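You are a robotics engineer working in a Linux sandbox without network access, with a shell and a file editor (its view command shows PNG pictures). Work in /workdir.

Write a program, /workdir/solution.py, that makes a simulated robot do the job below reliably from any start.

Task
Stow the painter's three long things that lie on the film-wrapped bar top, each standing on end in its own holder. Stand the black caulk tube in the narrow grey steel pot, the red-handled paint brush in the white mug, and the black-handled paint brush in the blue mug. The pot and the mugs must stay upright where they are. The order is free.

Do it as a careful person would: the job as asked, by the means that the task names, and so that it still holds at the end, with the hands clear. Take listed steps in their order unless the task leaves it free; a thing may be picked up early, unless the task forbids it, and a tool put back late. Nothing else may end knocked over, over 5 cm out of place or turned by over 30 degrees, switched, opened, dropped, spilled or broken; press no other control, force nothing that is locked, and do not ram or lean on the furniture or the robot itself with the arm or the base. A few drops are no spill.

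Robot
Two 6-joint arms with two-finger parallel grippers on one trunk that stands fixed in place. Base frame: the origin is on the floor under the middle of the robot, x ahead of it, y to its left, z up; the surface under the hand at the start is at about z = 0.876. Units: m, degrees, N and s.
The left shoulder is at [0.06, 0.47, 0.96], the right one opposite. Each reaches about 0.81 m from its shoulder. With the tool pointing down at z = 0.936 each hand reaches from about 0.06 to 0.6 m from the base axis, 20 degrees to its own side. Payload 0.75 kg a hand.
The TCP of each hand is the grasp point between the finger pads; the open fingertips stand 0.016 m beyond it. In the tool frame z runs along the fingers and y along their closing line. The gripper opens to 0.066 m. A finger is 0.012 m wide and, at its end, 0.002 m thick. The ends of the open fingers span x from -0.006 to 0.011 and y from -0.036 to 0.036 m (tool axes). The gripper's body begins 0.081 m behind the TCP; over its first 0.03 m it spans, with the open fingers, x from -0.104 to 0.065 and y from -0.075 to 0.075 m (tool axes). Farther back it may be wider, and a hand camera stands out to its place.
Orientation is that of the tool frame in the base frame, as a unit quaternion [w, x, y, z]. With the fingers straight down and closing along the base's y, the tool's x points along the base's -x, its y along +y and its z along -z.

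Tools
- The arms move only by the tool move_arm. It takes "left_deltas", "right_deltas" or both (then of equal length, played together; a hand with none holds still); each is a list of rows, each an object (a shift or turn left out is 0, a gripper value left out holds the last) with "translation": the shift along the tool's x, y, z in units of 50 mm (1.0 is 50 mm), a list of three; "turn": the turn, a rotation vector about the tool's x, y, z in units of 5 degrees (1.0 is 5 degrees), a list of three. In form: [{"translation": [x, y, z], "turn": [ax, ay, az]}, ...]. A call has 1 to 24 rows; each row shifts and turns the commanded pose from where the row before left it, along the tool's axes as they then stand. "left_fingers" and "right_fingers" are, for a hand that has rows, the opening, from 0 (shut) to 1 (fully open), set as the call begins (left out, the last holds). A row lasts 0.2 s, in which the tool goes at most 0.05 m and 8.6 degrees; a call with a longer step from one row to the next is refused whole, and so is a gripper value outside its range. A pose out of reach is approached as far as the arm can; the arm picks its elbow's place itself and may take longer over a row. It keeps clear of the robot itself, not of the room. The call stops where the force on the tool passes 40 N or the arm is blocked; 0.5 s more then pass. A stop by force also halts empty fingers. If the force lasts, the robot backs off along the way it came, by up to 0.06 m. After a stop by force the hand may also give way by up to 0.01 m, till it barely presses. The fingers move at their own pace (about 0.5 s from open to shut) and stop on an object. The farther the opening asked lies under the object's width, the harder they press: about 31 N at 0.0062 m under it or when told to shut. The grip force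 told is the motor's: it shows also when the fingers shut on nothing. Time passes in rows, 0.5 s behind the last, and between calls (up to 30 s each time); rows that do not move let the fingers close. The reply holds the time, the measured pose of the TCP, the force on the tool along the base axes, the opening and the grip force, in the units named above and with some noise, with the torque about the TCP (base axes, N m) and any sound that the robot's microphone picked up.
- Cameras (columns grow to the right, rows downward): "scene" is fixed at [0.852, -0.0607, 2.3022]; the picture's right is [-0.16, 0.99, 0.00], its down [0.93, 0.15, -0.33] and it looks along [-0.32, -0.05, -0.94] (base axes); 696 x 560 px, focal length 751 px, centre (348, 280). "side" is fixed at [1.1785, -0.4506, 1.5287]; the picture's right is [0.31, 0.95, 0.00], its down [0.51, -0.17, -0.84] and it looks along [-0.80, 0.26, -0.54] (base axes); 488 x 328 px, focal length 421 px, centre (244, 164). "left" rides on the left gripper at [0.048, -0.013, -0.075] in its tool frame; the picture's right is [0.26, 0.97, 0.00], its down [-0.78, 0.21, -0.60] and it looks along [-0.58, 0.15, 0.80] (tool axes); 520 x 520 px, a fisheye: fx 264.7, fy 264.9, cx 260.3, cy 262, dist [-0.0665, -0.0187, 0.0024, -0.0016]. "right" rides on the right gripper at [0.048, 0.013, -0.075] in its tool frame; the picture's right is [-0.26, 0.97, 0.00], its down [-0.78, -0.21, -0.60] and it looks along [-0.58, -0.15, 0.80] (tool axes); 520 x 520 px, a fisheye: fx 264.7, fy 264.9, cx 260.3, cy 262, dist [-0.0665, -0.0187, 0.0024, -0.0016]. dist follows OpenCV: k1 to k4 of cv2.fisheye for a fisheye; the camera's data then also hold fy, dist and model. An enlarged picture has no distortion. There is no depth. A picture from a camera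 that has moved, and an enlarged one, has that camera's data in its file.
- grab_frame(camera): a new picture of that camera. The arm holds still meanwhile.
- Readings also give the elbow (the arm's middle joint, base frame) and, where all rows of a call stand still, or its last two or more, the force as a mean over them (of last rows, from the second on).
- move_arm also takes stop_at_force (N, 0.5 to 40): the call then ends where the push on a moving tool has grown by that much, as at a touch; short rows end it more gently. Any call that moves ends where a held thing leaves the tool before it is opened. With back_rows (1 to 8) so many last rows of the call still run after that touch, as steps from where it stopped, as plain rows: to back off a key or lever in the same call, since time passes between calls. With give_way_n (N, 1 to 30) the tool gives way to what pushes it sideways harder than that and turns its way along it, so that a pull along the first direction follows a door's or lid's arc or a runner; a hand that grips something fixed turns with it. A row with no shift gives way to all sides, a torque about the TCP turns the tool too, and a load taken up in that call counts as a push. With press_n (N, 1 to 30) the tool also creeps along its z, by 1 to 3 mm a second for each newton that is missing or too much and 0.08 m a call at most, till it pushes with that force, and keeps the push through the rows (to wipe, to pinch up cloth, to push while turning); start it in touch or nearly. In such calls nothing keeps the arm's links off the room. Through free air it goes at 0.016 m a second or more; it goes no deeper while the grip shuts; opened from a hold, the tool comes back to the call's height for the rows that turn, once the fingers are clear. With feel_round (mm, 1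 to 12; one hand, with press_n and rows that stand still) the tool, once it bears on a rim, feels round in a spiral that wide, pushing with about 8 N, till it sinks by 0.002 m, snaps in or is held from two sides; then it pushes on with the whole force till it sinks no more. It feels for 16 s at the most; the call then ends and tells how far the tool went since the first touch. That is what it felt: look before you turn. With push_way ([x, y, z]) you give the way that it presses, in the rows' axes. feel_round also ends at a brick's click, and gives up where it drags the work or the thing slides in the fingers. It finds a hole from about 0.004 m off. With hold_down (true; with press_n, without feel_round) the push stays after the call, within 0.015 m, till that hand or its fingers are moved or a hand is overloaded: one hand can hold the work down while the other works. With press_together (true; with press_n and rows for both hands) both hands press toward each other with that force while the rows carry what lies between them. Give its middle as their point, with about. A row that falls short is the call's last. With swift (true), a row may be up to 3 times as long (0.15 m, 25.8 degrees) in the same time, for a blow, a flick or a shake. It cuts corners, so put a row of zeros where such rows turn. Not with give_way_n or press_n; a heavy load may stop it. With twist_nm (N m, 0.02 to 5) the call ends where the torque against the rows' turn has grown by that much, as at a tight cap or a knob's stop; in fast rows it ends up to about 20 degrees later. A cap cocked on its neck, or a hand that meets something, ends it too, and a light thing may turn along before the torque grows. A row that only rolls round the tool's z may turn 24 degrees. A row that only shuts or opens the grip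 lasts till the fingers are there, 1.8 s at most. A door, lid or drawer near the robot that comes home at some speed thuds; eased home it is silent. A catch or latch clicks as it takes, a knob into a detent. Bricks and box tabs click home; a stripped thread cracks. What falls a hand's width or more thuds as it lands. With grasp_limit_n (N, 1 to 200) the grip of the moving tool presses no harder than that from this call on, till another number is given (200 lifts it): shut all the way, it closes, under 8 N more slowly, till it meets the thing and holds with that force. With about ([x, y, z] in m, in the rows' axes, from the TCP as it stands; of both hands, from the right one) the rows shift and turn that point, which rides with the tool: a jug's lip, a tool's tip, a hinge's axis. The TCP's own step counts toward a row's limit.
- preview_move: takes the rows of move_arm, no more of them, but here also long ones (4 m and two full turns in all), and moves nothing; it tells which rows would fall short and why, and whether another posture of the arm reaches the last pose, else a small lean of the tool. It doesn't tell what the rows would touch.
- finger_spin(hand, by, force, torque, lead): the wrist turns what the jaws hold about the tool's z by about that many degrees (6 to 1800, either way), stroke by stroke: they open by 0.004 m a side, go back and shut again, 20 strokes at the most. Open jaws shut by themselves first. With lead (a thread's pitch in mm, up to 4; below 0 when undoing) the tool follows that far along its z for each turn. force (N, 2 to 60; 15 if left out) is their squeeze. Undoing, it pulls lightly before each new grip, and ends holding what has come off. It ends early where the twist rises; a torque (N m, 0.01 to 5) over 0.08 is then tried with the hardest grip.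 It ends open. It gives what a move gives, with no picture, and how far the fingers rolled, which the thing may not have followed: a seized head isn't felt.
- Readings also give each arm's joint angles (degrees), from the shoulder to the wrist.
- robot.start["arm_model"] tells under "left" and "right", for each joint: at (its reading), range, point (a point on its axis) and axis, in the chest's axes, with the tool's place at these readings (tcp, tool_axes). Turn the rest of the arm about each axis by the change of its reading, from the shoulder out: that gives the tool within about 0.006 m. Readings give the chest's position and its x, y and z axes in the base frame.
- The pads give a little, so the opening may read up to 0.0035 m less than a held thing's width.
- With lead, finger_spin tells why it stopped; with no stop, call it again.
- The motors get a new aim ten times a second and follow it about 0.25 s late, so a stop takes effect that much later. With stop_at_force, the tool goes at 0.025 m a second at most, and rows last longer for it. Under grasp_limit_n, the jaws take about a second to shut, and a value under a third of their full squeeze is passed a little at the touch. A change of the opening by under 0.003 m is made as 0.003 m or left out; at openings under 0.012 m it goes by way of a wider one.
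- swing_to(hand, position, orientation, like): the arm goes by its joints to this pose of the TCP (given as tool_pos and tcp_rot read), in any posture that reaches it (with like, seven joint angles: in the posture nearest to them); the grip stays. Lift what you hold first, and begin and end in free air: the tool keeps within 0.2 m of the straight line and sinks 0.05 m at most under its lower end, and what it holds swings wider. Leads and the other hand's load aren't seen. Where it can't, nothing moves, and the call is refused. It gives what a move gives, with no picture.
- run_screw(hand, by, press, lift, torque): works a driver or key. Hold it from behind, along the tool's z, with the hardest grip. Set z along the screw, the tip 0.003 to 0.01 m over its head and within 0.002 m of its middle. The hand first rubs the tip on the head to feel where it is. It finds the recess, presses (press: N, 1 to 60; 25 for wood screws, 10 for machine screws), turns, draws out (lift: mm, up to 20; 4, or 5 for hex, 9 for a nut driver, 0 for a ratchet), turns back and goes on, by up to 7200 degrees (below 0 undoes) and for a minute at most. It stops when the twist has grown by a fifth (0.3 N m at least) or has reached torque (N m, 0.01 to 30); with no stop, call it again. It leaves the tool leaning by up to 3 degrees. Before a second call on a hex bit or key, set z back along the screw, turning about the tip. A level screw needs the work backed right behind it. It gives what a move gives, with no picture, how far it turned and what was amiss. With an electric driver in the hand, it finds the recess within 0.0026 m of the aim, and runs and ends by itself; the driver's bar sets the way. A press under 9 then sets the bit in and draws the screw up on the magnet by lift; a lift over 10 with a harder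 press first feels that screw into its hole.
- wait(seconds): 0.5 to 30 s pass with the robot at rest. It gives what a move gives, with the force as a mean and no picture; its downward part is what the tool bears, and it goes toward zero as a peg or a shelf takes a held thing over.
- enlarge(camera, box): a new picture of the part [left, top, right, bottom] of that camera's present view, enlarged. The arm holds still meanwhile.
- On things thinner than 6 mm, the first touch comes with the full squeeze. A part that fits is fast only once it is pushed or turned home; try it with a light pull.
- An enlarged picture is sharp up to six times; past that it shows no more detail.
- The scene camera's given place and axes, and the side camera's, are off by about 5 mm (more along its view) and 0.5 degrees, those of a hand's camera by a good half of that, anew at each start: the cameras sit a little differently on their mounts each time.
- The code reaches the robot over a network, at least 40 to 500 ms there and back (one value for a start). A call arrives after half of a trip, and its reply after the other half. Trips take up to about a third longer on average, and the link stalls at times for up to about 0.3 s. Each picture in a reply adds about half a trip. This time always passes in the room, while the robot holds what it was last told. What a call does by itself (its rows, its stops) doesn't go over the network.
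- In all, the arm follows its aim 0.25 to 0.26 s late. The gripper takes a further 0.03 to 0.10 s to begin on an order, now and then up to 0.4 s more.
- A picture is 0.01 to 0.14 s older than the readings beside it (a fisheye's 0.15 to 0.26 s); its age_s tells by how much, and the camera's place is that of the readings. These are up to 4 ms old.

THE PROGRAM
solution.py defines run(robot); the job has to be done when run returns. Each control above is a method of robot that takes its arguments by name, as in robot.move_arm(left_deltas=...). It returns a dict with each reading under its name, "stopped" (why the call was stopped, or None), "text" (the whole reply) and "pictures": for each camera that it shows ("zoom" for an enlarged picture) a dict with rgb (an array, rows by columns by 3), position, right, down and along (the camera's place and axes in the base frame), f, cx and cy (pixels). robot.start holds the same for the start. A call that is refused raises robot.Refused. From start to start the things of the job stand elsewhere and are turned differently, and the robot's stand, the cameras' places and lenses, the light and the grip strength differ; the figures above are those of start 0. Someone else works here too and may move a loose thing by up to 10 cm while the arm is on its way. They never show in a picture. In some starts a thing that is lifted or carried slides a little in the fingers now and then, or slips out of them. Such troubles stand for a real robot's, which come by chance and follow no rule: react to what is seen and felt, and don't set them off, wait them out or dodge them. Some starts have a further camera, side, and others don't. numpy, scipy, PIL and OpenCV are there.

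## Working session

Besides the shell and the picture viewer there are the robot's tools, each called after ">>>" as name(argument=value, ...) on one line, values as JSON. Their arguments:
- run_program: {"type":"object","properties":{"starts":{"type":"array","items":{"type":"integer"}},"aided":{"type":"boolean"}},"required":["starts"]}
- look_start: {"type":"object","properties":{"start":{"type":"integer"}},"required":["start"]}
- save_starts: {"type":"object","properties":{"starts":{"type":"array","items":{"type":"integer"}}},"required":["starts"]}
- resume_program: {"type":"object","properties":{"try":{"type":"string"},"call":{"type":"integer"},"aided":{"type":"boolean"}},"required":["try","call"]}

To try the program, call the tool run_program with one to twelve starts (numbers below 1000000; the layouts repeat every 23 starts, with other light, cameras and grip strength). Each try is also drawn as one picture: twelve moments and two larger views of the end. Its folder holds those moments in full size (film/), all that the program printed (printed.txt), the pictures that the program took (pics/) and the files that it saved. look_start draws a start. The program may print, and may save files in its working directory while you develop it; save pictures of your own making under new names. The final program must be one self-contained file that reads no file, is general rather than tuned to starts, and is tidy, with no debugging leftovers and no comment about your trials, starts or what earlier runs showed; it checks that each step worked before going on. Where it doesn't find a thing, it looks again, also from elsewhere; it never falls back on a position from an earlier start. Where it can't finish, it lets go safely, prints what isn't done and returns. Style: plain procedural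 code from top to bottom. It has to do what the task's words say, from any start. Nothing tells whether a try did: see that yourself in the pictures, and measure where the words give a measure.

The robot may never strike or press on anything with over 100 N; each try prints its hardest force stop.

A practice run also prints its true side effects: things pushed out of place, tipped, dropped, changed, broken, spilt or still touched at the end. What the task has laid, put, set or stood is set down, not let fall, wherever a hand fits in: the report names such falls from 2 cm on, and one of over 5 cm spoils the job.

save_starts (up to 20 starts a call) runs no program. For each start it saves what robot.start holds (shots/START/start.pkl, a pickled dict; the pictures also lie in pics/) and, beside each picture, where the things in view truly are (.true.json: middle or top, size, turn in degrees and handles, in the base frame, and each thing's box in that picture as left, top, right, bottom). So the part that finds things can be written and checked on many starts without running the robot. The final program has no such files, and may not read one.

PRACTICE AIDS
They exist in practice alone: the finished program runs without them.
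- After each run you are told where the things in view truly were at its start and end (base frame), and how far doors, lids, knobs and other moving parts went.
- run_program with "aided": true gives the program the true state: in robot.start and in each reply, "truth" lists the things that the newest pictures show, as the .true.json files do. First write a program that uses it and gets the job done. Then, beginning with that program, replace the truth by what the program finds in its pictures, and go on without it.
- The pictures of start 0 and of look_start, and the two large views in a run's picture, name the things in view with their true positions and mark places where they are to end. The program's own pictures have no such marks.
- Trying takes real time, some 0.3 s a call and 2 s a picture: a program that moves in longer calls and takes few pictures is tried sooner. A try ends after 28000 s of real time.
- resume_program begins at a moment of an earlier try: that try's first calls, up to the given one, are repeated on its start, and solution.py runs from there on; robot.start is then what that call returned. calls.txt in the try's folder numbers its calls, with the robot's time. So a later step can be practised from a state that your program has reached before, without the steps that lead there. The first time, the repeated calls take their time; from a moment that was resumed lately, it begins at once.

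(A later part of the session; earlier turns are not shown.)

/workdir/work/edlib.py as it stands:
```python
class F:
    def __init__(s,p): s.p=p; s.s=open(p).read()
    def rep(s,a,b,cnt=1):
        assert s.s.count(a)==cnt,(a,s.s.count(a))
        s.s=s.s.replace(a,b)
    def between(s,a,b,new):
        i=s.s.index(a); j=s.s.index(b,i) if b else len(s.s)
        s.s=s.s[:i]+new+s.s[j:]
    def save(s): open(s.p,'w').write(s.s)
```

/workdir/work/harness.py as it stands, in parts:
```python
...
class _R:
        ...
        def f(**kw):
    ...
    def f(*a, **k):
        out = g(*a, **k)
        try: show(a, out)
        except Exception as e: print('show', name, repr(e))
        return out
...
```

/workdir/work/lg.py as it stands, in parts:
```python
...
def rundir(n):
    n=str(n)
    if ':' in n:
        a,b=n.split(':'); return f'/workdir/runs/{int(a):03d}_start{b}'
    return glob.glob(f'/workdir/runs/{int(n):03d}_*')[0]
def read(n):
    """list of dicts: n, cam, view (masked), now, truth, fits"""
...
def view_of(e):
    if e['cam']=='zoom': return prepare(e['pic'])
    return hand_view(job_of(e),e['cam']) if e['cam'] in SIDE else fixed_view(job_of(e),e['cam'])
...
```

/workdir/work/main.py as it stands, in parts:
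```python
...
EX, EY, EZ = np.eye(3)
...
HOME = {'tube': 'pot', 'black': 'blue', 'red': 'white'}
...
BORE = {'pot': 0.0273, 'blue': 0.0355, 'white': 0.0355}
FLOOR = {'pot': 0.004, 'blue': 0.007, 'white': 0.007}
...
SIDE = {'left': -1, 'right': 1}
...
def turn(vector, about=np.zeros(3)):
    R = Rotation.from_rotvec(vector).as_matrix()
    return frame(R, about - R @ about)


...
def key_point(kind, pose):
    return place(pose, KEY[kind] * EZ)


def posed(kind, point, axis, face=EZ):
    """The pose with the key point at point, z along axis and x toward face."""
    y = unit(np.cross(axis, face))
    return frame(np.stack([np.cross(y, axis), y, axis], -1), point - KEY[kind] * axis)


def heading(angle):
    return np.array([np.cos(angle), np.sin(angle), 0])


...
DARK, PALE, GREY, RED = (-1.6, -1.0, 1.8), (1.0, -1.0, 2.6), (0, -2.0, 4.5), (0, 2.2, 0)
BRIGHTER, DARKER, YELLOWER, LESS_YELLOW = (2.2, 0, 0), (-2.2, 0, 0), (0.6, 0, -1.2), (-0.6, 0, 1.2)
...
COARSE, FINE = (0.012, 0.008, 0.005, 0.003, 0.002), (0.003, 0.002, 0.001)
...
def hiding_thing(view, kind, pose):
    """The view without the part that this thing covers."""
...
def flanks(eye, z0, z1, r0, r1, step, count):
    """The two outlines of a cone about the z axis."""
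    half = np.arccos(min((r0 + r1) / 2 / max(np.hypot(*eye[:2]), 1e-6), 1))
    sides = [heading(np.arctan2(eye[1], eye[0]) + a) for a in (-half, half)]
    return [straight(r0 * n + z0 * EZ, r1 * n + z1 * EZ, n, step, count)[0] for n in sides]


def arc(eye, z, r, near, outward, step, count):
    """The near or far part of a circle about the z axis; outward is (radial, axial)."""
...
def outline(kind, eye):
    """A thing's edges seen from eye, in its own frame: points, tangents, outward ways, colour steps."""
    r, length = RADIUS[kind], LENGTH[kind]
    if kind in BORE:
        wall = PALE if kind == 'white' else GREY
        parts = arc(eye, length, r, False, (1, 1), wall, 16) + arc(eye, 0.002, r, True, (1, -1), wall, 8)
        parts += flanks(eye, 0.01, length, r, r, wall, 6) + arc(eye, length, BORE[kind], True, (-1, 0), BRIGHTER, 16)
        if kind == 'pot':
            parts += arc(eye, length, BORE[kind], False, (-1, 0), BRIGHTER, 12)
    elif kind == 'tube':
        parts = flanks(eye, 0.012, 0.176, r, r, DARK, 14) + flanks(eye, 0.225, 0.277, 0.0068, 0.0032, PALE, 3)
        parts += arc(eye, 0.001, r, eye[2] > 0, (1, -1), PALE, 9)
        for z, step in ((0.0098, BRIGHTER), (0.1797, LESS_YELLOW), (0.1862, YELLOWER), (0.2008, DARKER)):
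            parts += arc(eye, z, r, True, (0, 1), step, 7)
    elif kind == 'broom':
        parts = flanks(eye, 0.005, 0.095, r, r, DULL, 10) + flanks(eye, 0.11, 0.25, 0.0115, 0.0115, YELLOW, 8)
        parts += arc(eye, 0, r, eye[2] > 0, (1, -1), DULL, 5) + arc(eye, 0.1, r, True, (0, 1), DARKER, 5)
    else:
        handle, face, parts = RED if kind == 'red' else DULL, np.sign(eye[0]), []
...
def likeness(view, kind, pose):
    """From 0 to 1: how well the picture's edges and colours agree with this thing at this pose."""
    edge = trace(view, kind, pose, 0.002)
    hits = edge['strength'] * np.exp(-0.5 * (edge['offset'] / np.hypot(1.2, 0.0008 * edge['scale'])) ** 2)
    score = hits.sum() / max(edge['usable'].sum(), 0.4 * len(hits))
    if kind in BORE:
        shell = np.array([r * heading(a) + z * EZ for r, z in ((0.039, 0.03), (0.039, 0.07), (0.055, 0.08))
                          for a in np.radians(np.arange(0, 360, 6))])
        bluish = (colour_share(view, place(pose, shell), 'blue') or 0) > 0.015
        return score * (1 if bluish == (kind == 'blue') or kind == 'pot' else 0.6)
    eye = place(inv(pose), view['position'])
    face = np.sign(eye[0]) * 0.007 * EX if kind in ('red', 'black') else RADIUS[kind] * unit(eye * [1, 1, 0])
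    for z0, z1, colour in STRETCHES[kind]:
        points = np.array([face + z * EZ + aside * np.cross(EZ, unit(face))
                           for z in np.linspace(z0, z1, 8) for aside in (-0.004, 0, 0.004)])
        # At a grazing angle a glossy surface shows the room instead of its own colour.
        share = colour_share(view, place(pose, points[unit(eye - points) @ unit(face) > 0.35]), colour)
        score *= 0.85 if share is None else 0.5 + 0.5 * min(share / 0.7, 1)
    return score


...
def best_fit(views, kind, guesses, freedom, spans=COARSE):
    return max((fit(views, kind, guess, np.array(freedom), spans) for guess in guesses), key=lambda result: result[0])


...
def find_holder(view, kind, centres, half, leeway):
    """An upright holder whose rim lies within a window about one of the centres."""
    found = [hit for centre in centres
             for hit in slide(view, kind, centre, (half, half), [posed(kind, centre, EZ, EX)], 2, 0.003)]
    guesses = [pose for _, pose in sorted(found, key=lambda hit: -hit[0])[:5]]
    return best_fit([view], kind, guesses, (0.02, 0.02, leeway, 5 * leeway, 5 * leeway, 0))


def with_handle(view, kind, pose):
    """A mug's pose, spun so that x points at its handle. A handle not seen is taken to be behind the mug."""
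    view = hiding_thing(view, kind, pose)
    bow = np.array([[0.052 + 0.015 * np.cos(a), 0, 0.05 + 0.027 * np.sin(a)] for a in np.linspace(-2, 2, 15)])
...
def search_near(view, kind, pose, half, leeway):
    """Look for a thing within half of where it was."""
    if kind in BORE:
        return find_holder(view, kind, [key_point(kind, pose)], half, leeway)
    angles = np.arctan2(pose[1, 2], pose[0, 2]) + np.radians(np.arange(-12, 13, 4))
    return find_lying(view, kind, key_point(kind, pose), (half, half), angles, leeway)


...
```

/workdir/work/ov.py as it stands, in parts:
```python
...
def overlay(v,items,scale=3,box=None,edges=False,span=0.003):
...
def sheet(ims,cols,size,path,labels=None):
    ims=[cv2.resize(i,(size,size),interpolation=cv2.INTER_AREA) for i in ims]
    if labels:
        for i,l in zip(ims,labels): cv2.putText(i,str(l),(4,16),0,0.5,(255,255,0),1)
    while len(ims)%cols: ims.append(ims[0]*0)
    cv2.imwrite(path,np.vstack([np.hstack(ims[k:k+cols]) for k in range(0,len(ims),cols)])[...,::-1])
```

View /workdir/work/a.png

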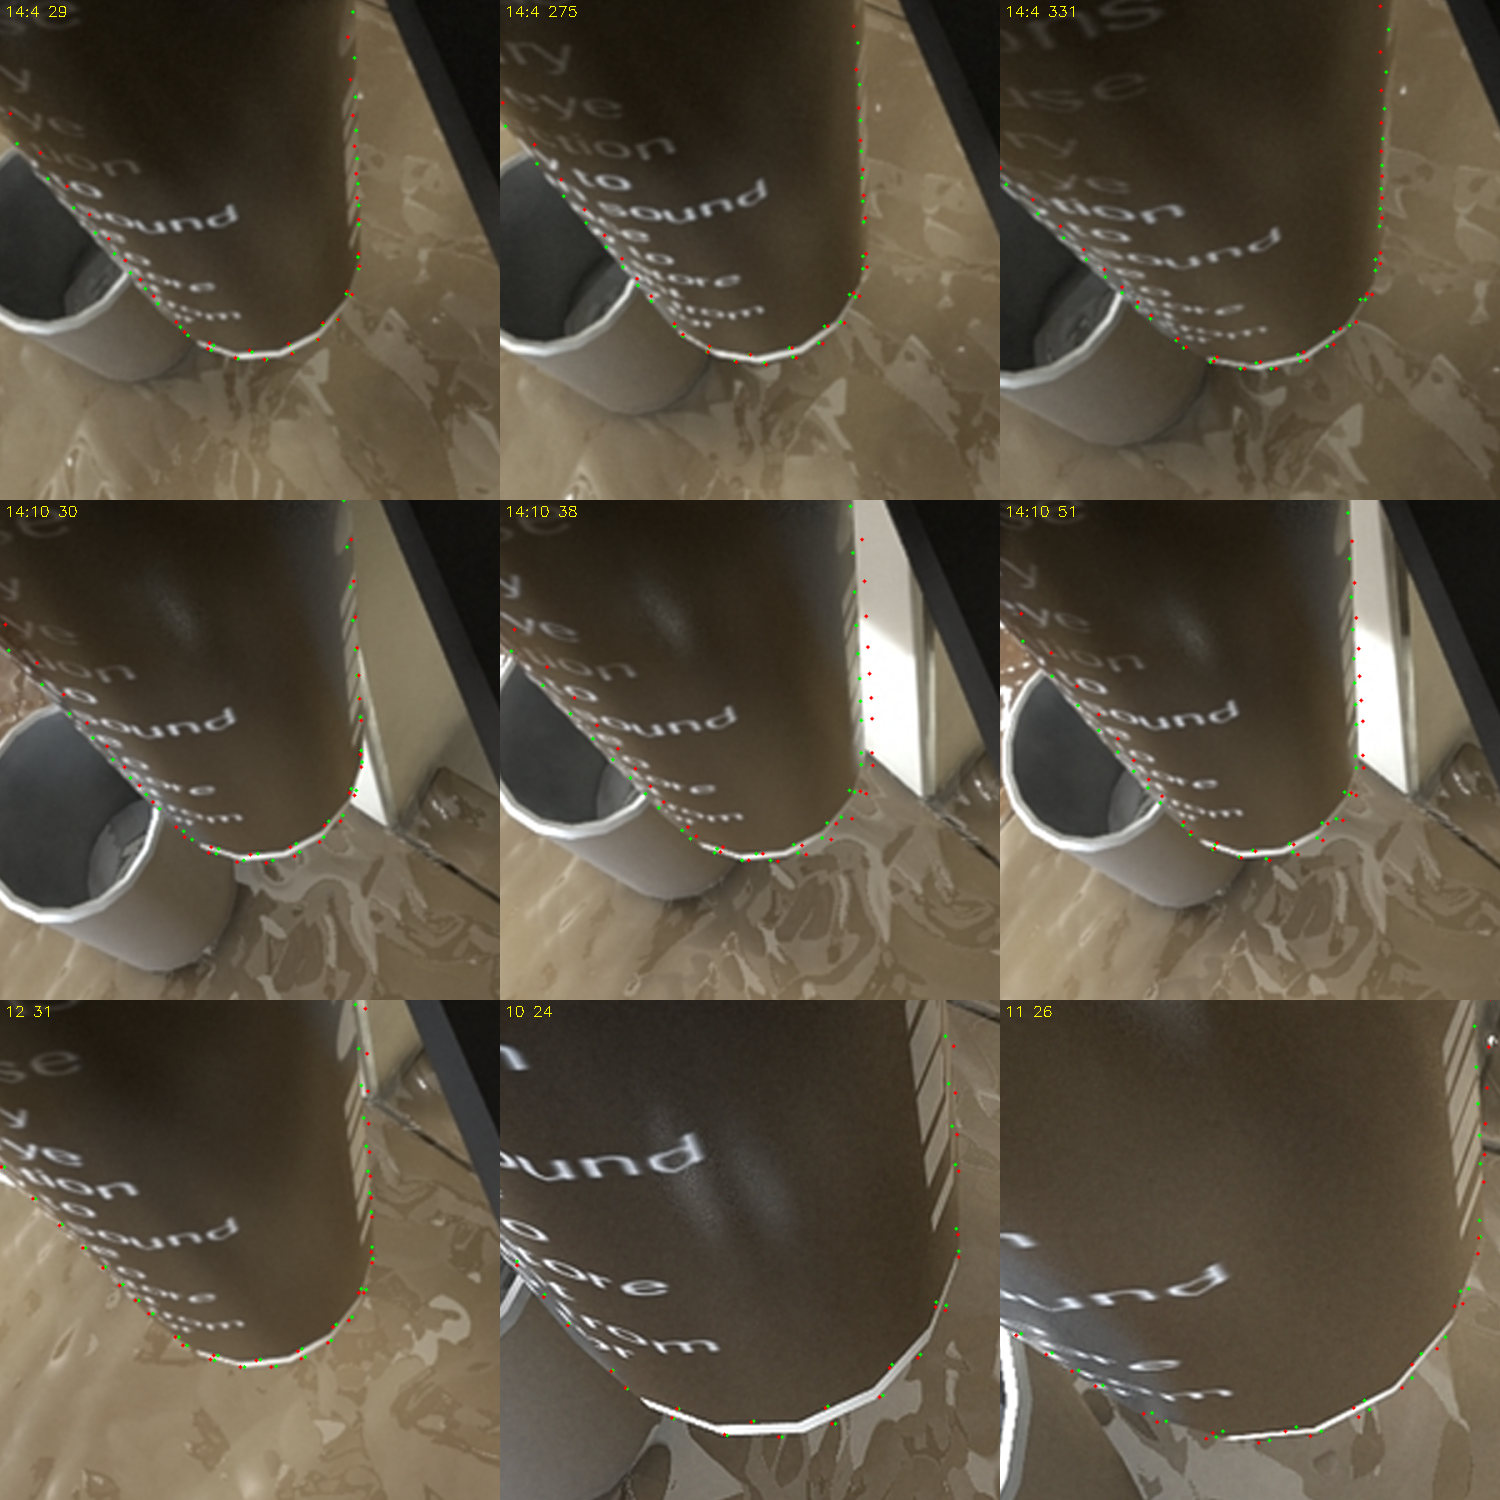

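```bash
cd /workdir/work; sed -i '/        print(ring, foot)/d' main.py; cat > h6.py <<'EOF'
from lg import *
import main,sys,time
ims=[];lab=[]
for r in sys.argv[1:]:
    E=read(r)
    for i,e in enumerate(E[:-1]):
        if e['cam'] not in SIDE: continue
        fs=[f for k in (0,1,2,3) if i+k<len(E) for f in E[i+k]['fits'] if k==0 or E[i+k]['cam'] not in SIDE]
        held=[f for f in e['fits'] if f[0]=='held']
        if not held or held[0][1]=='tube' or E[i+1]['cam']!='scene' or held[0][3][2,2]<0.9: continue
        kind=held[0][1]; H=HOME[kind]
        old=[f for f in E[i+1]['fits'] if f[1]==H]
        if not old: continue
        v=hiding_thing(view_of(e),kind,held[0][3])
        guess=old[0][3] if len(old)>1 else posed(H,key_point(H,old[-1][3]),EZ,EX)
        s,p=search_near(v,H,guess,0.05,0.012)
        print(r,e['n'],H,'old %.2f'%old[-1][2],np.round(old[-1][3][:3,2],2),'new %.2f'%s,np.round(key_point(H,p)*1000),np.round(p[:3,2],2))
        ims.append(overlay(v,[(H,p)],4,'auto')); lab.append(f"{r} {e['n']} {s:.2f}")
sheet(ims,4,400,'a.png',lab)
EOF
OMP_NUM_THREADS=1 python3 h6.py 14:1 14:4 14:10 10 11 12
```

```text
14:1 81 blue old 0.90 [ 0.01 -0.03  1.  ] new 0.90 [584.  69. 975.] [ 0.01 -0.03  1.  ]
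14:1 185 white old 0.91 [-0.18 -0.06  0.98] new 0.93 [463. 310. 960.] [-0.17 -0.07  0.98]
14:4 138 blue old 0.83 [-0.02 -0.01  1.  ] new 0.93 [591. 139. 987.] [-0.05  0.01  1.  ]
14:4 141 blue old 0.41 [ 0.07 -0.02  1.  ] new 0.42 [599. 142. 990.] [ 0.07 -0.01  1.  ]
14:4 192 white old 0.74 [-0.   -0.01  1.  ] new 0.83 [495. 391. 975.] [-0.15 -0.08  0.99]
14:4 195 white old 0.80 [-0.21 -0.12  0.97] new 0.76 [491. 389. 976.] [-0.02  0.01  1.  ]
14:10 132 blue old 0.88 [-0.01 -0.    1.  ] new 0.87 [601. 170. 986.] [-0.01  0.    1.  ]
14:10 155 blue old 0.71 [-0.01  0.    1.  ] new 0.65 [604. 164. 978.] [-0.05 -0.04  1.  ]
14:10 205 white old 0.80 [ 0.01 -0.01  1.  ] new 0.70 [490. 416. 976.] [ 0.   -0.05  1.  ]
14:10 208 white old 0.85 [-0.19 -0.15  0.97] new 0.85 [492. 417. 970.] [-0.19 -0.15  0.97]
14:10 225 white old 0.94 [-0.21 -0.14  0.97] new 0.94 [493. 417. 969.] [-0.21 -0.14  0.97]
14:10 241 white old 0.80 [ 0.01 -0.06  1.  ] new 0.80 [489. 417. 976.] [ 0.01 -0.06  1.  ]
14:10 266 white old 0.75 [ 0.01 -0.01  1.  ] new 0.57 [492. 408. 976.] [-0.01 -0.06  1.  ]
12 121 blue old 0.50 [0.03 0.03 1.  ] new 0.50 [602. 171. 987.] [0.03 0.03 1.  ]
12 246 white old 0.91 [0.02 0.05 1.  ] new 0.92 [491. 418. 975.] [0.02 0.05 1.  ]
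```

View /workdir/work/a.png

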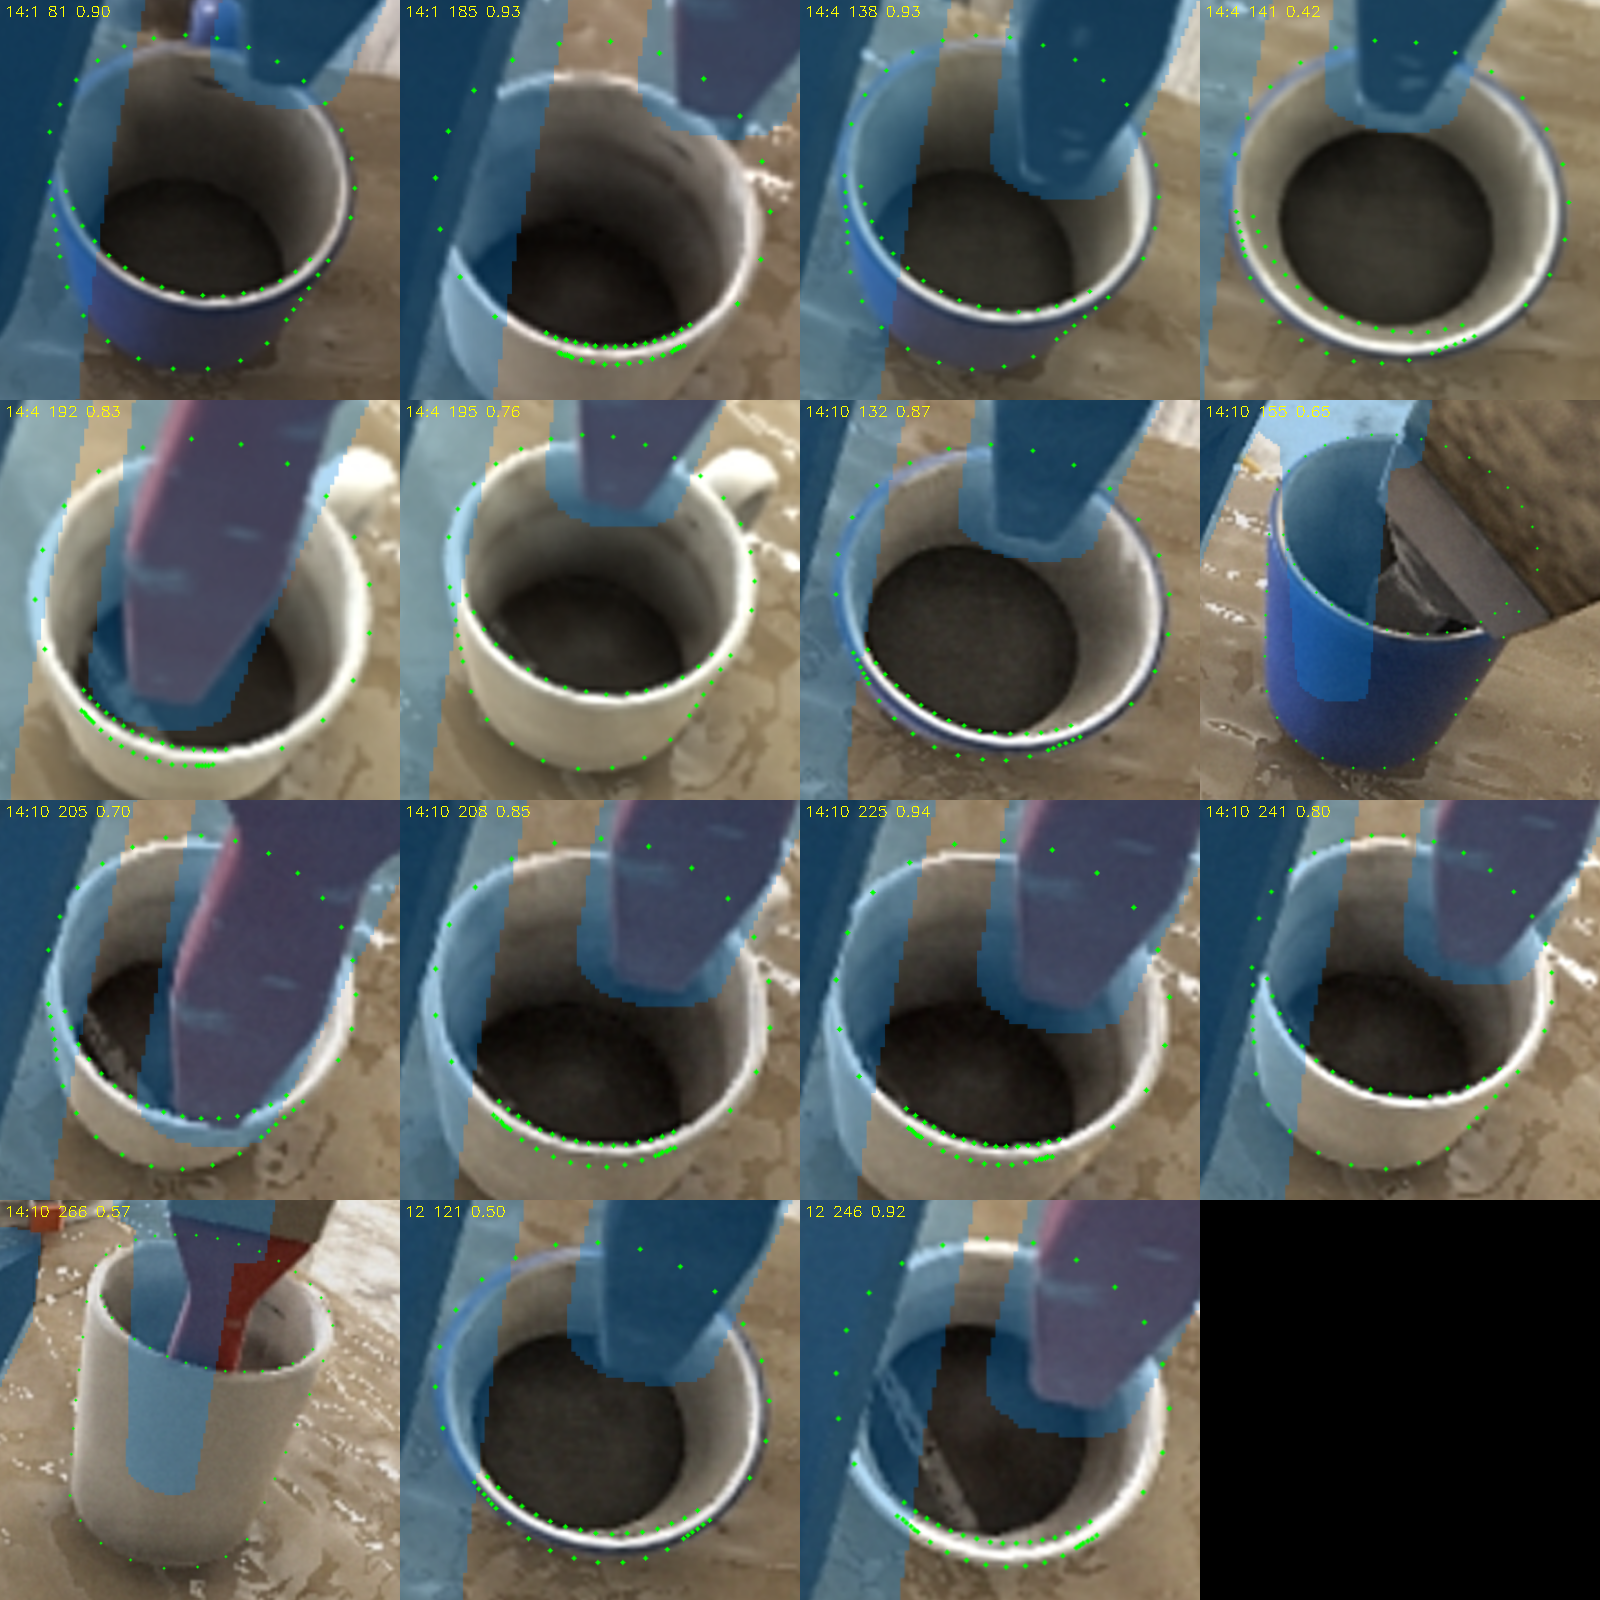

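```bash
cd /workdir/work; cat > e2.py <<'EOF'
from edlib import F
f=F('main.py')
f.between("        wall = PALE if kind == 'white' else GREY","    elif kind == 'tube':\n        parts = flanks",'''        wall, bore, above = PALE if kind == 'white' else GREY, BORE[kind], eye[2] - FLOOR[kind]
        # From right above, the outer wall is hidden and the rim's inner edge shows all round.
        beside = np.hypot(*eye[:2]) > r + 0.012
        parts = arc(eye, length, r, False, (1, 1), wall, 16)
        parts += arc(eye, length, bore, beside, (-1, 0), BRIGHTER if beside else DARKER, 16)
        if beside:
            parts += arc(eye, 0.002, r, True, (1, -1), wall, 8) + flanks(eye, 0.01, length, r, r, wall, 6)
        if kind == 'pot':
            parts += arc(eye, length, bore, False, (-1, 0), BRIGHTER, 12)
        elif above < 0.4:
            points, tangents, outward, step = arc(eye, FLOOR[kind], bore - 0.001, False, (1, 0), DARKER, 16)[0]
            seen = np.hypot(*(points + (eye - points) * (length - FLOOR[kind]) / above)[:, :2].T) < bore - 0.003
            parts += [(points[seen], tangents[seen], outward[seen], step)]
''')
f.rep("""        return score * (1 if bluish == (kind == 'blue') or kind == 'pot' else 0.6)
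""","""        upright = np.exp(-(np.hypot(*pose[:2, 2]) / 0.2) ** 4)
        return score * upright * (1 if bluish == (kind == 'blue') or kind == 'pot' else 0.6)
""")
f.rep("""    guesses = [pose for _, pose in sorted(found, key=lambda hit: -hit[0])[:5]]
    return best_fit([view], kind, guesses, (0.02, 0.02, leeway, 5 * leeway, 5 * leeway, 0))
""","""    guesses = [pose for _, pose in sorted(found, key=lambda hit: -hit[0])[:5]]
    freedom = (0.02, 0.02, leeway, 5 * leeway, 5 * leeway, 0)
    score, pose = best_fit([view], kind, guesses, freedom)
    rim = key_point(kind, pose)
    tilted = [turn(5 * leeway * heading(a), rim) @ posed(kind, rim, EZ, EX) for a in np.radians(np.arange(0, 360, 60))]
    return best_fit([view], kind, [pose] + tilted, freedom, COARSE[2:])
""")
f.save()
EOF
python3 e2.py; OMP_NUM_THREADS=1 python3 h6.py 14:1 14:4 14:10 10 11 12
```

```text
14:1 81 blue old 0.90 [ 0.01 -0.03  1.  ] new 0.75 [584.  69. 973.] [ 0.02 -0.03  1.  ]
14:1 185 white old 0.91 [-0.18 -0.06  0.98] new 0.61 [463. 311. 950.] [0.04 0.02 1.  ]
14:4 138 blue old 0.83 [-0.02 -0.01  1.  ] new 0.83 [591. 139. 988.] [-0.05  0.01  1.  ]
14:4 141 blue old 0.41 [ 0.07 -0.02  1.  ] new 0.45 [594. 143. 997.] [-0.07  0.03  1.  ]
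14:4 192 white old 0.74 [-0.   -0.01  1.  ] new 0.79 [494. 391. 977.] [-0.04  0.02  1.  ]
14:4 195 white old 0.80 [-0.21 -0.12  0.97] new 0.66 [491. 389. 976.] [-0.02  0.01  1.  ]
14:10 132 blue old 0.88 [-0.01 -0.    1.  ] new 0.86 [601. 169. 984.] [-0.02 -0.05  1.  ]
14:10 155 blue old 0.71 [-0.01  0.    1.  ] new 0.61 [604. 163. 977.] [-0.05 -0.04  1.  ]
14:10 205 white old 0.80 [ 0.01 -0.01  1.  ] new 0.64 [490. 416. 976.] [ 0.01 -0.04  1.  ]
14:10 208 white old 0.85 [-0.19 -0.15  0.97] new 0.67 [490. 417. 975.] [ 0.01 -0.06  1.  ]
14:10 225 white old 0.94 [-0.21 -0.14  0.97] new 0.71 [490. 417. 976.] [ 0.01 -0.06  1.  ]
14:10 241 white old 0.80 [ 0.01 -0.06  1.  ] new 0.68 [489. 417. 976.] [-0.   -0.06  1.  ]
14:10 266 white old 0.75 [ 0.01 -0.01  1.  ] new 0.56 [492. 408. 976.] [-0.01 -0.06  1.  ]
12 121 blue old 0.50 [0.03 0.03 1.  ] new 0.52 [602. 170. 986.] [ 0.01 -0.05  1.  ]
12 246 white old 0.91 [0.02 0.05 1.  ] new 0.69 [489. 416. 980.] [ 0.03 -0.06  1.  ]
```

View /workdir/work/a.png

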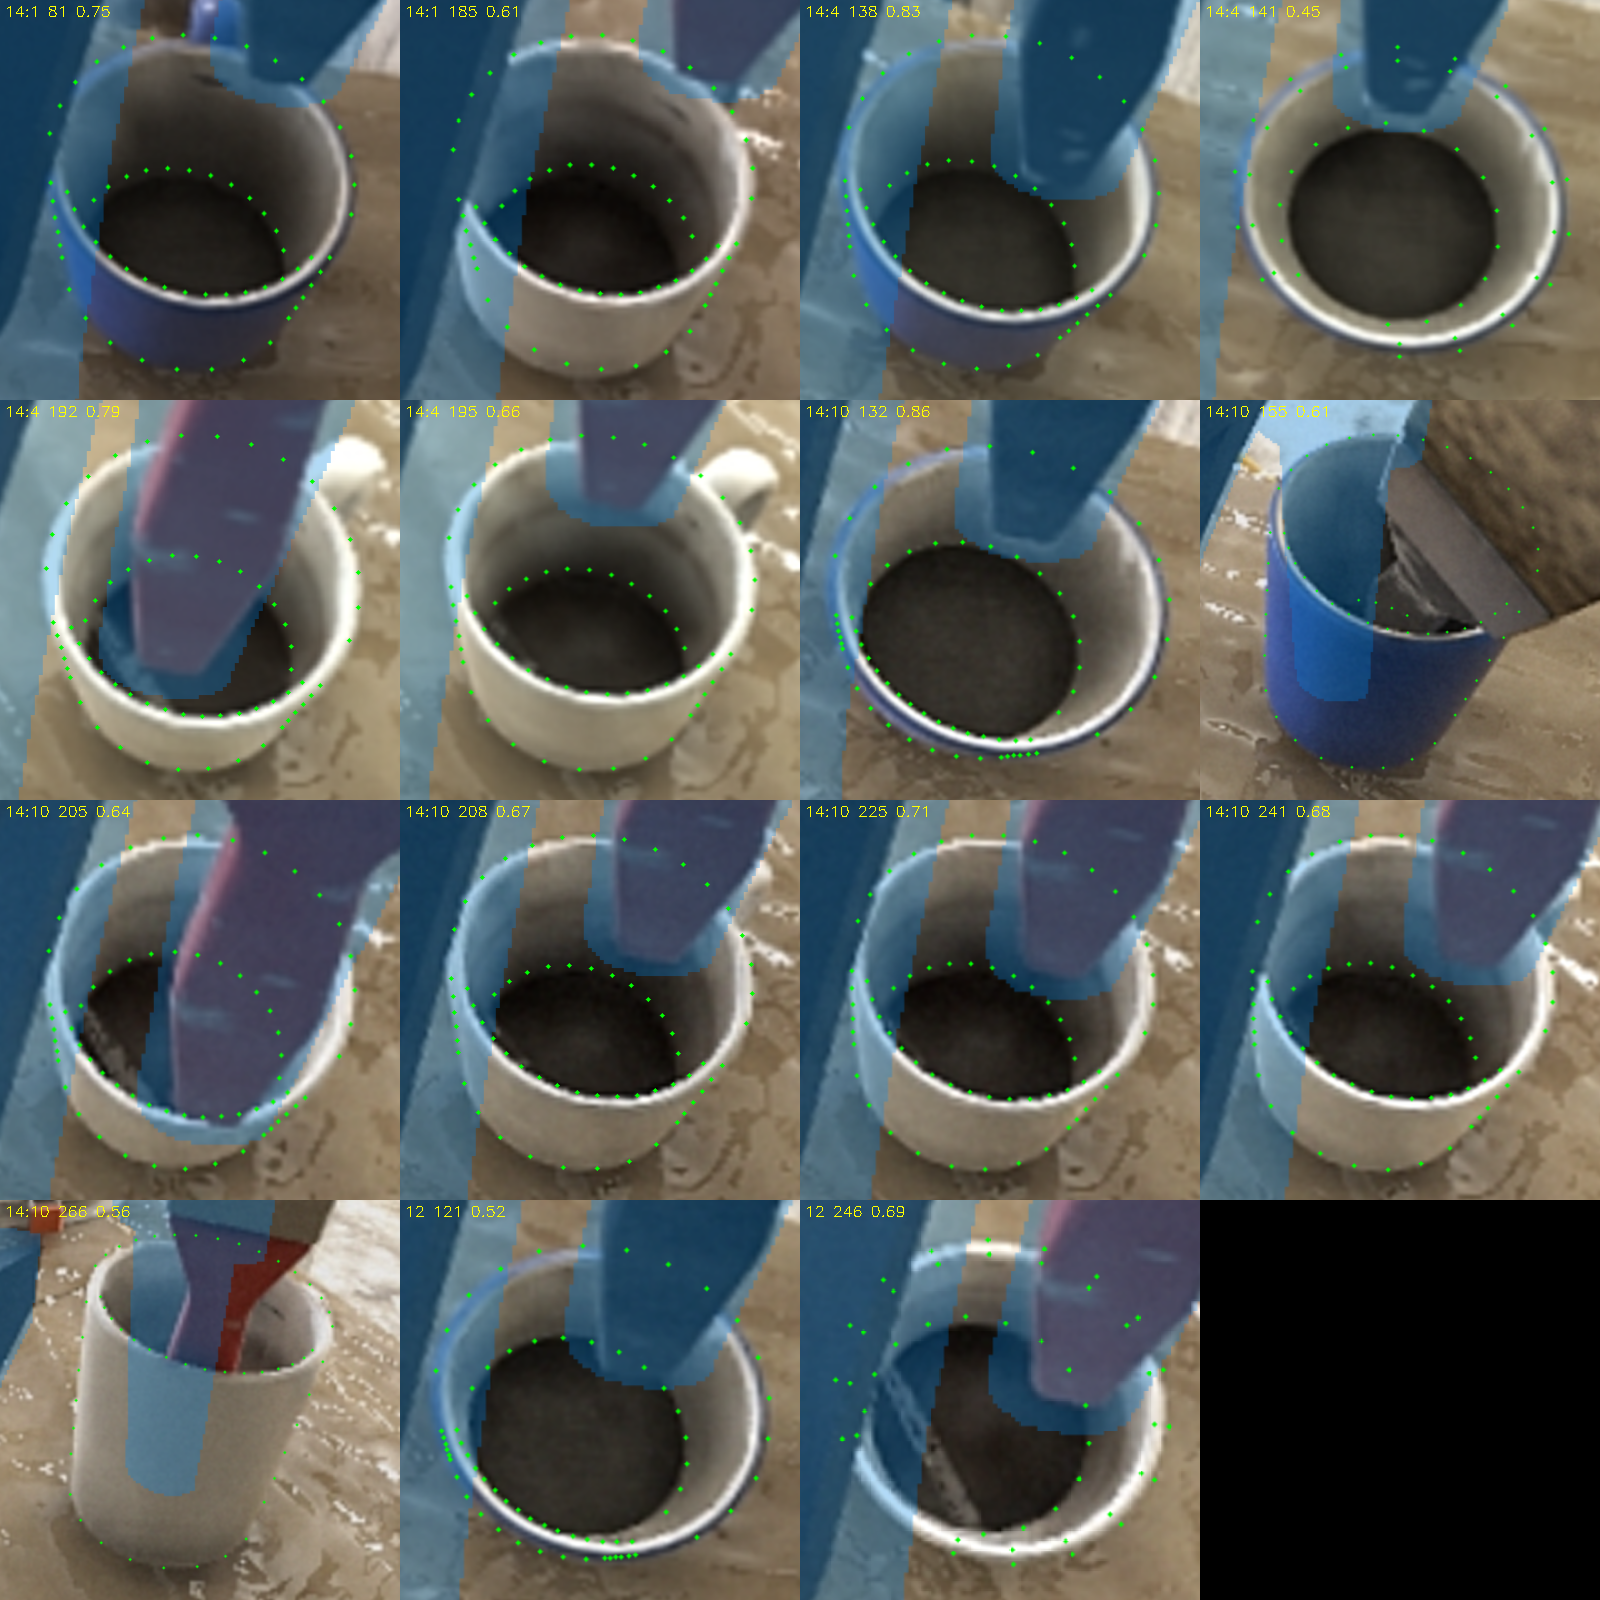

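```bash
cd /workdir/work; cat > e3.py <<'EOF'
from edlib import F
f=F('main.py')
f.rep("BRIGHTER if beside else DARKER, 16)","BRIGHTER, 16)")
f.rep("bore - 0.001, False","bore - 0.003, False")
f.save()
EOF
python3 e3.py; OMP_NUM_THREADS=1 python3 h6.py 14:1 14:4 14:10 10 11 12; cat > h7.py <<'EOF'
from lg import *
import re,sys
ims=[];lab=[]
for r in sys.argv[1:]:
    E={e['n']:e for e in read(r)}; last=None
    for l in open(rundir(r)+'/printed.txt'):
        m=re.match(r'  #(\d+) picture (left|right)',l)
        if m: last=int(m[1])
        if 'STAND' in l:
            print(r,last,l.strip()); ims.append(E[last]['pic']['rgb']); lab.append(f'{r} {last}')
            for t in (E[last]['truth'] or []):
                if 'tilt' in t: print('      ',t['name'],t['centre'],t['tilt'])
sheet(ims,4,480,'a.png',lab)
EOF
python3 h7.py 14:1 14:4 14:10 10 11 12
```

```text
14:1 81 blue old 0.90 [ 0.01 -0.03  1.  ] new 0.76 [584.  69. 973.] [ 0.01 -0.02  1.  ]
14:1 185 white old 0.91 [-0.18 -0.06  0.98] new 0.62 [462. 311. 954.] [ 0.09 -0.    1.  ]
14:4 138 blue old 0.83 [-0.02 -0.01  1.  ] new 0.83 [591. 139. 987.] [-0.06  0.03  1.  ]
14:4 141 blue old 0.41 [ 0.07 -0.02  1.  ] new 0.47 [595. 144. 995.] [-0.05  0.04  1.  ]
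14:4 192 white old 0.74 [-0.   -0.01  1.  ] new 0.79 [494. 391. 978.] [-0.04  0.02  1.  ]
14:4 195 white old 0.80 [-0.21 -0.12  0.97] new 0.65 [491. 389. 977.] [-0.03  0.01  1.  ]
14:10 132 blue old 0.88 [-0.01 -0.    1.  ] new 0.88 [601. 169. 986.] [-0.03 -0.04  1.  ]
14:10 155 blue old 0.71 [-0.01  0.    1.  ] new 0.61 [604. 163. 977.] [-0.05 -0.04  1.  ]
14:10 205 white old 0.80 [ 0.01 -0.01  1.  ] new 0.67 [490. 416. 976.] [ 0.01 -0.05  1.  ]
14:10 208 white old 0.85 [-0.19 -0.15  0.97] new 0.66 [490. 416. 976.] [ 0.   -0.05  1.  ]
14:10 225 white old 0.94 [-0.21 -0.14  0.97] new 0.73 [490. 417. 976.] [-0.   -0.05  1.  ]
14:10 241 white old 0.80 [ 0.01 -0.06  1.  ] new 0.66 [489. 417. 976.] [-0.01 -0.05  1.  ]
14:10 266 white old 0.75 [ 0.01 -0.01  1.  ] new 0.56 [492. 408. 976.] [-0.01 -0.06  1.  ]
12 121 blue old 0.50 [0.03 0.03 1.  ] new 0.50 [600. 171. 988.] [-0.03 -0.03  1.  ]
12 246 white old 0.91 [0.02 0.05 1.  ] new 0.79 [489. 418. 977.] [ 0.01 -0.02  1.  ]
14:1 106 STAND black False holder 0.53 thing 0.17 foot [13.1,18.1,-2.3] ax [-0.4,-0.34,0.85]
       latex caulk tube [0.491, -0.299, 1.016] 0
       sash brush [0.442, 0.15, 0.895] 0
       paint brush [0.566, 0.062, 0.991] 122
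       mug [0.617, 0.06, 0.933] 2
       mug [0.508, 0.307, 0.923] 0
14:1 211 STAND red False holder 0.26 thing 0.22 foot [2.4,13.7,9.4] ax [-0.37,-0.02,0.93]
       latex caulk tube [0.491, -0.299, 1.016] 0
       sash brush [0.435, 0.286, 1.002] 142
       paint brush [0.566, 0.062, 0.991] 122
       mug [0.508, 0.307, 0.923] 0
       mug [0.617, 0.06, 0.933] 2
       recessed wafer light [0.438, 0.64, 0.903] 0
14:4 165 STAND black True holder 0.55 thing 0.34 foot [22.8,-1.2,2.4] ax [0.09,0.05,0.99]
       latex caulk tube [0.471, -0.099, 0.904] 94
       sash brush [0.442, 0.249, 0.895] 0
       paint brush [0.626, 0.165, 1.003] 100
       mug [0.617, 0.16, 0.933] 2
       mug [0.508, 0.408, 0.923] 0
       stirrer pot [0.543, -0.235, 0.926] 0
14:4 224 STAND red False holder 0.33 thing 0.21 foot [1.7,18.9,11.2] ax [-0.35,-0.16,0.92]
       latex caulk tube [0.471, -0.099, 0.904] 94
       sash brush [0.469, 0.385, 0.983] 120
       paint brush [0.626, 0.165, 1.003] 100
       mug [0.508, 0.408, 0.923] 0
       mug [0.617, 0.16, 0.933] 2
       recessed wafer light [0.438, 0.74, 0.903] 0
14:4 378 STAND tube True holder 0.24 thing 0.82 foot [1.7,-1.1,9.] ax [0.01,0.01,1.]
       latex caulk tube [0.544, -0.235, 1.02] 0
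       sash brush [0.469, 0.385, 0.983] 120
       paint brush [0.626, 0.165, 1.003] 100
       stirrer pot [0.543, -0.235, 0.926] 0
       mug [0.617, 0.16, 0.933] 2
       mug [0.508, 0.408, 0.923] 0
14:10 102 STAND tube True holder 0.42 thing 0.76 foot [-0.1,-0.2,7.6] ax [-0.02,0.,1.]
       latex caulk tube [0.649, -0.339, 1.02] 0
       sash brush [0.442, 0.25, 0.895] 0
       paint brush [0.41, 0.099, 0.895] 0
       stirrer pot [0.648, -0.337, 0.926] 0
       switch plate [0.94, -0.177, 0.777] 0
14:10 155 STAND black False holder 0.63 thing 0.15 foot [-7.8,10.5,8.1] ax [-0.06,0.09,0.99]
       latex caulk tube [0.649, -0.339, 1.02] 0
       sash brush [0.442, 0.25, 0.895] 0
       paint brush [0.57, 0.15, 0.996] 112
       mug [0.617, 0.16, 0.933] 2
       mug [0.508, 0.407, 0.923] 0
14:10 266 STAND red False holder 0.58 thing 0.21 foot [-3.,2.,14.8] ax [-0.24,-0.11,0.97]
       latex caulk tube [0.649, -0.339, 1.02] 0
       sash brush [0.468, 0.388, 0.994] 100
       paint brush [0.566, 0.157, 0.991] 121
       mug [0.508, 0.407, 0.923] 0
       mug [0.617, 0.16, 0.933] 2
       recessed wafer light [0.438, 0.74, 0.903] 0
       recessed wafer light [0.6, 0.7, 0.903] 0
11 71 STAND tube True holder 0.52 thing 0.85 foot [0.4,-3.6,5.7] ax [-0.01,0.02,1.]
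       latex caulk tube [0.631, -0.403, 1.02] 0
       sash brush [0.442, 0.15, 0.895] 0
       paint brush [0.439, 0.07, 0.895] 0
       stirrer pot [0.63, -0.401, 0.926] 0
       mug [0.508, 0.307, 0.923] 0
       mug [0.617, 0.06, 0.933] 2
       switch plate [0.94, -0.277, 0.777] 0
12 96 STAND tube True holder 0.21 thing 0.83 foot [3.4,4.5,11.2] ax [-0.01,-0.01,1.]
       latex caulk tube [0.651, -0.338, 1.02] 0
       sash brush [0.442, 0.25, 0.895] 0
       paint brush [0.41, 0.099, 0.895] 0
       stirrer pot [0.649, -0.337, 0.926] 0
       switch plate [0.94, -0.177, 0.777] 0
12 145 STAND black True holder 0.60 thing 0.53 foot [-21.5,0.4,5.1] ax [0.52,0.06,0.85]
       latex caulk tube [0.651, -0.338, 1.02] 0
       sash brush [0.442, 0.25, 0.895] 0
       paint brush [0.627, 0.169, 0.992] 61
       mug [0.617, 0.16, 0.933] 2
       mug [0.508, 0.407, 0.923] 0
12 269 STAND red True holder 0.68 thing 0.60 foot [-15.,-14.6,3.6] ax [0.4,0.32,0.86]
       latex caulk tube [0.651, -0.338, 1.02] 0
       sash brush [0.514, 0.428, 0.983] 59
       paint brush [0.627, 0.169, 0.992] 61
       mug [0.508, 0.407, 0.923] 0
       mug [0.617, 0.16, 0.933] 2
       recessed wafer light [0.6, 0.7, 0.903] 0
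       recessed wafer light [0.438, 0.74, 0.903] 0
```

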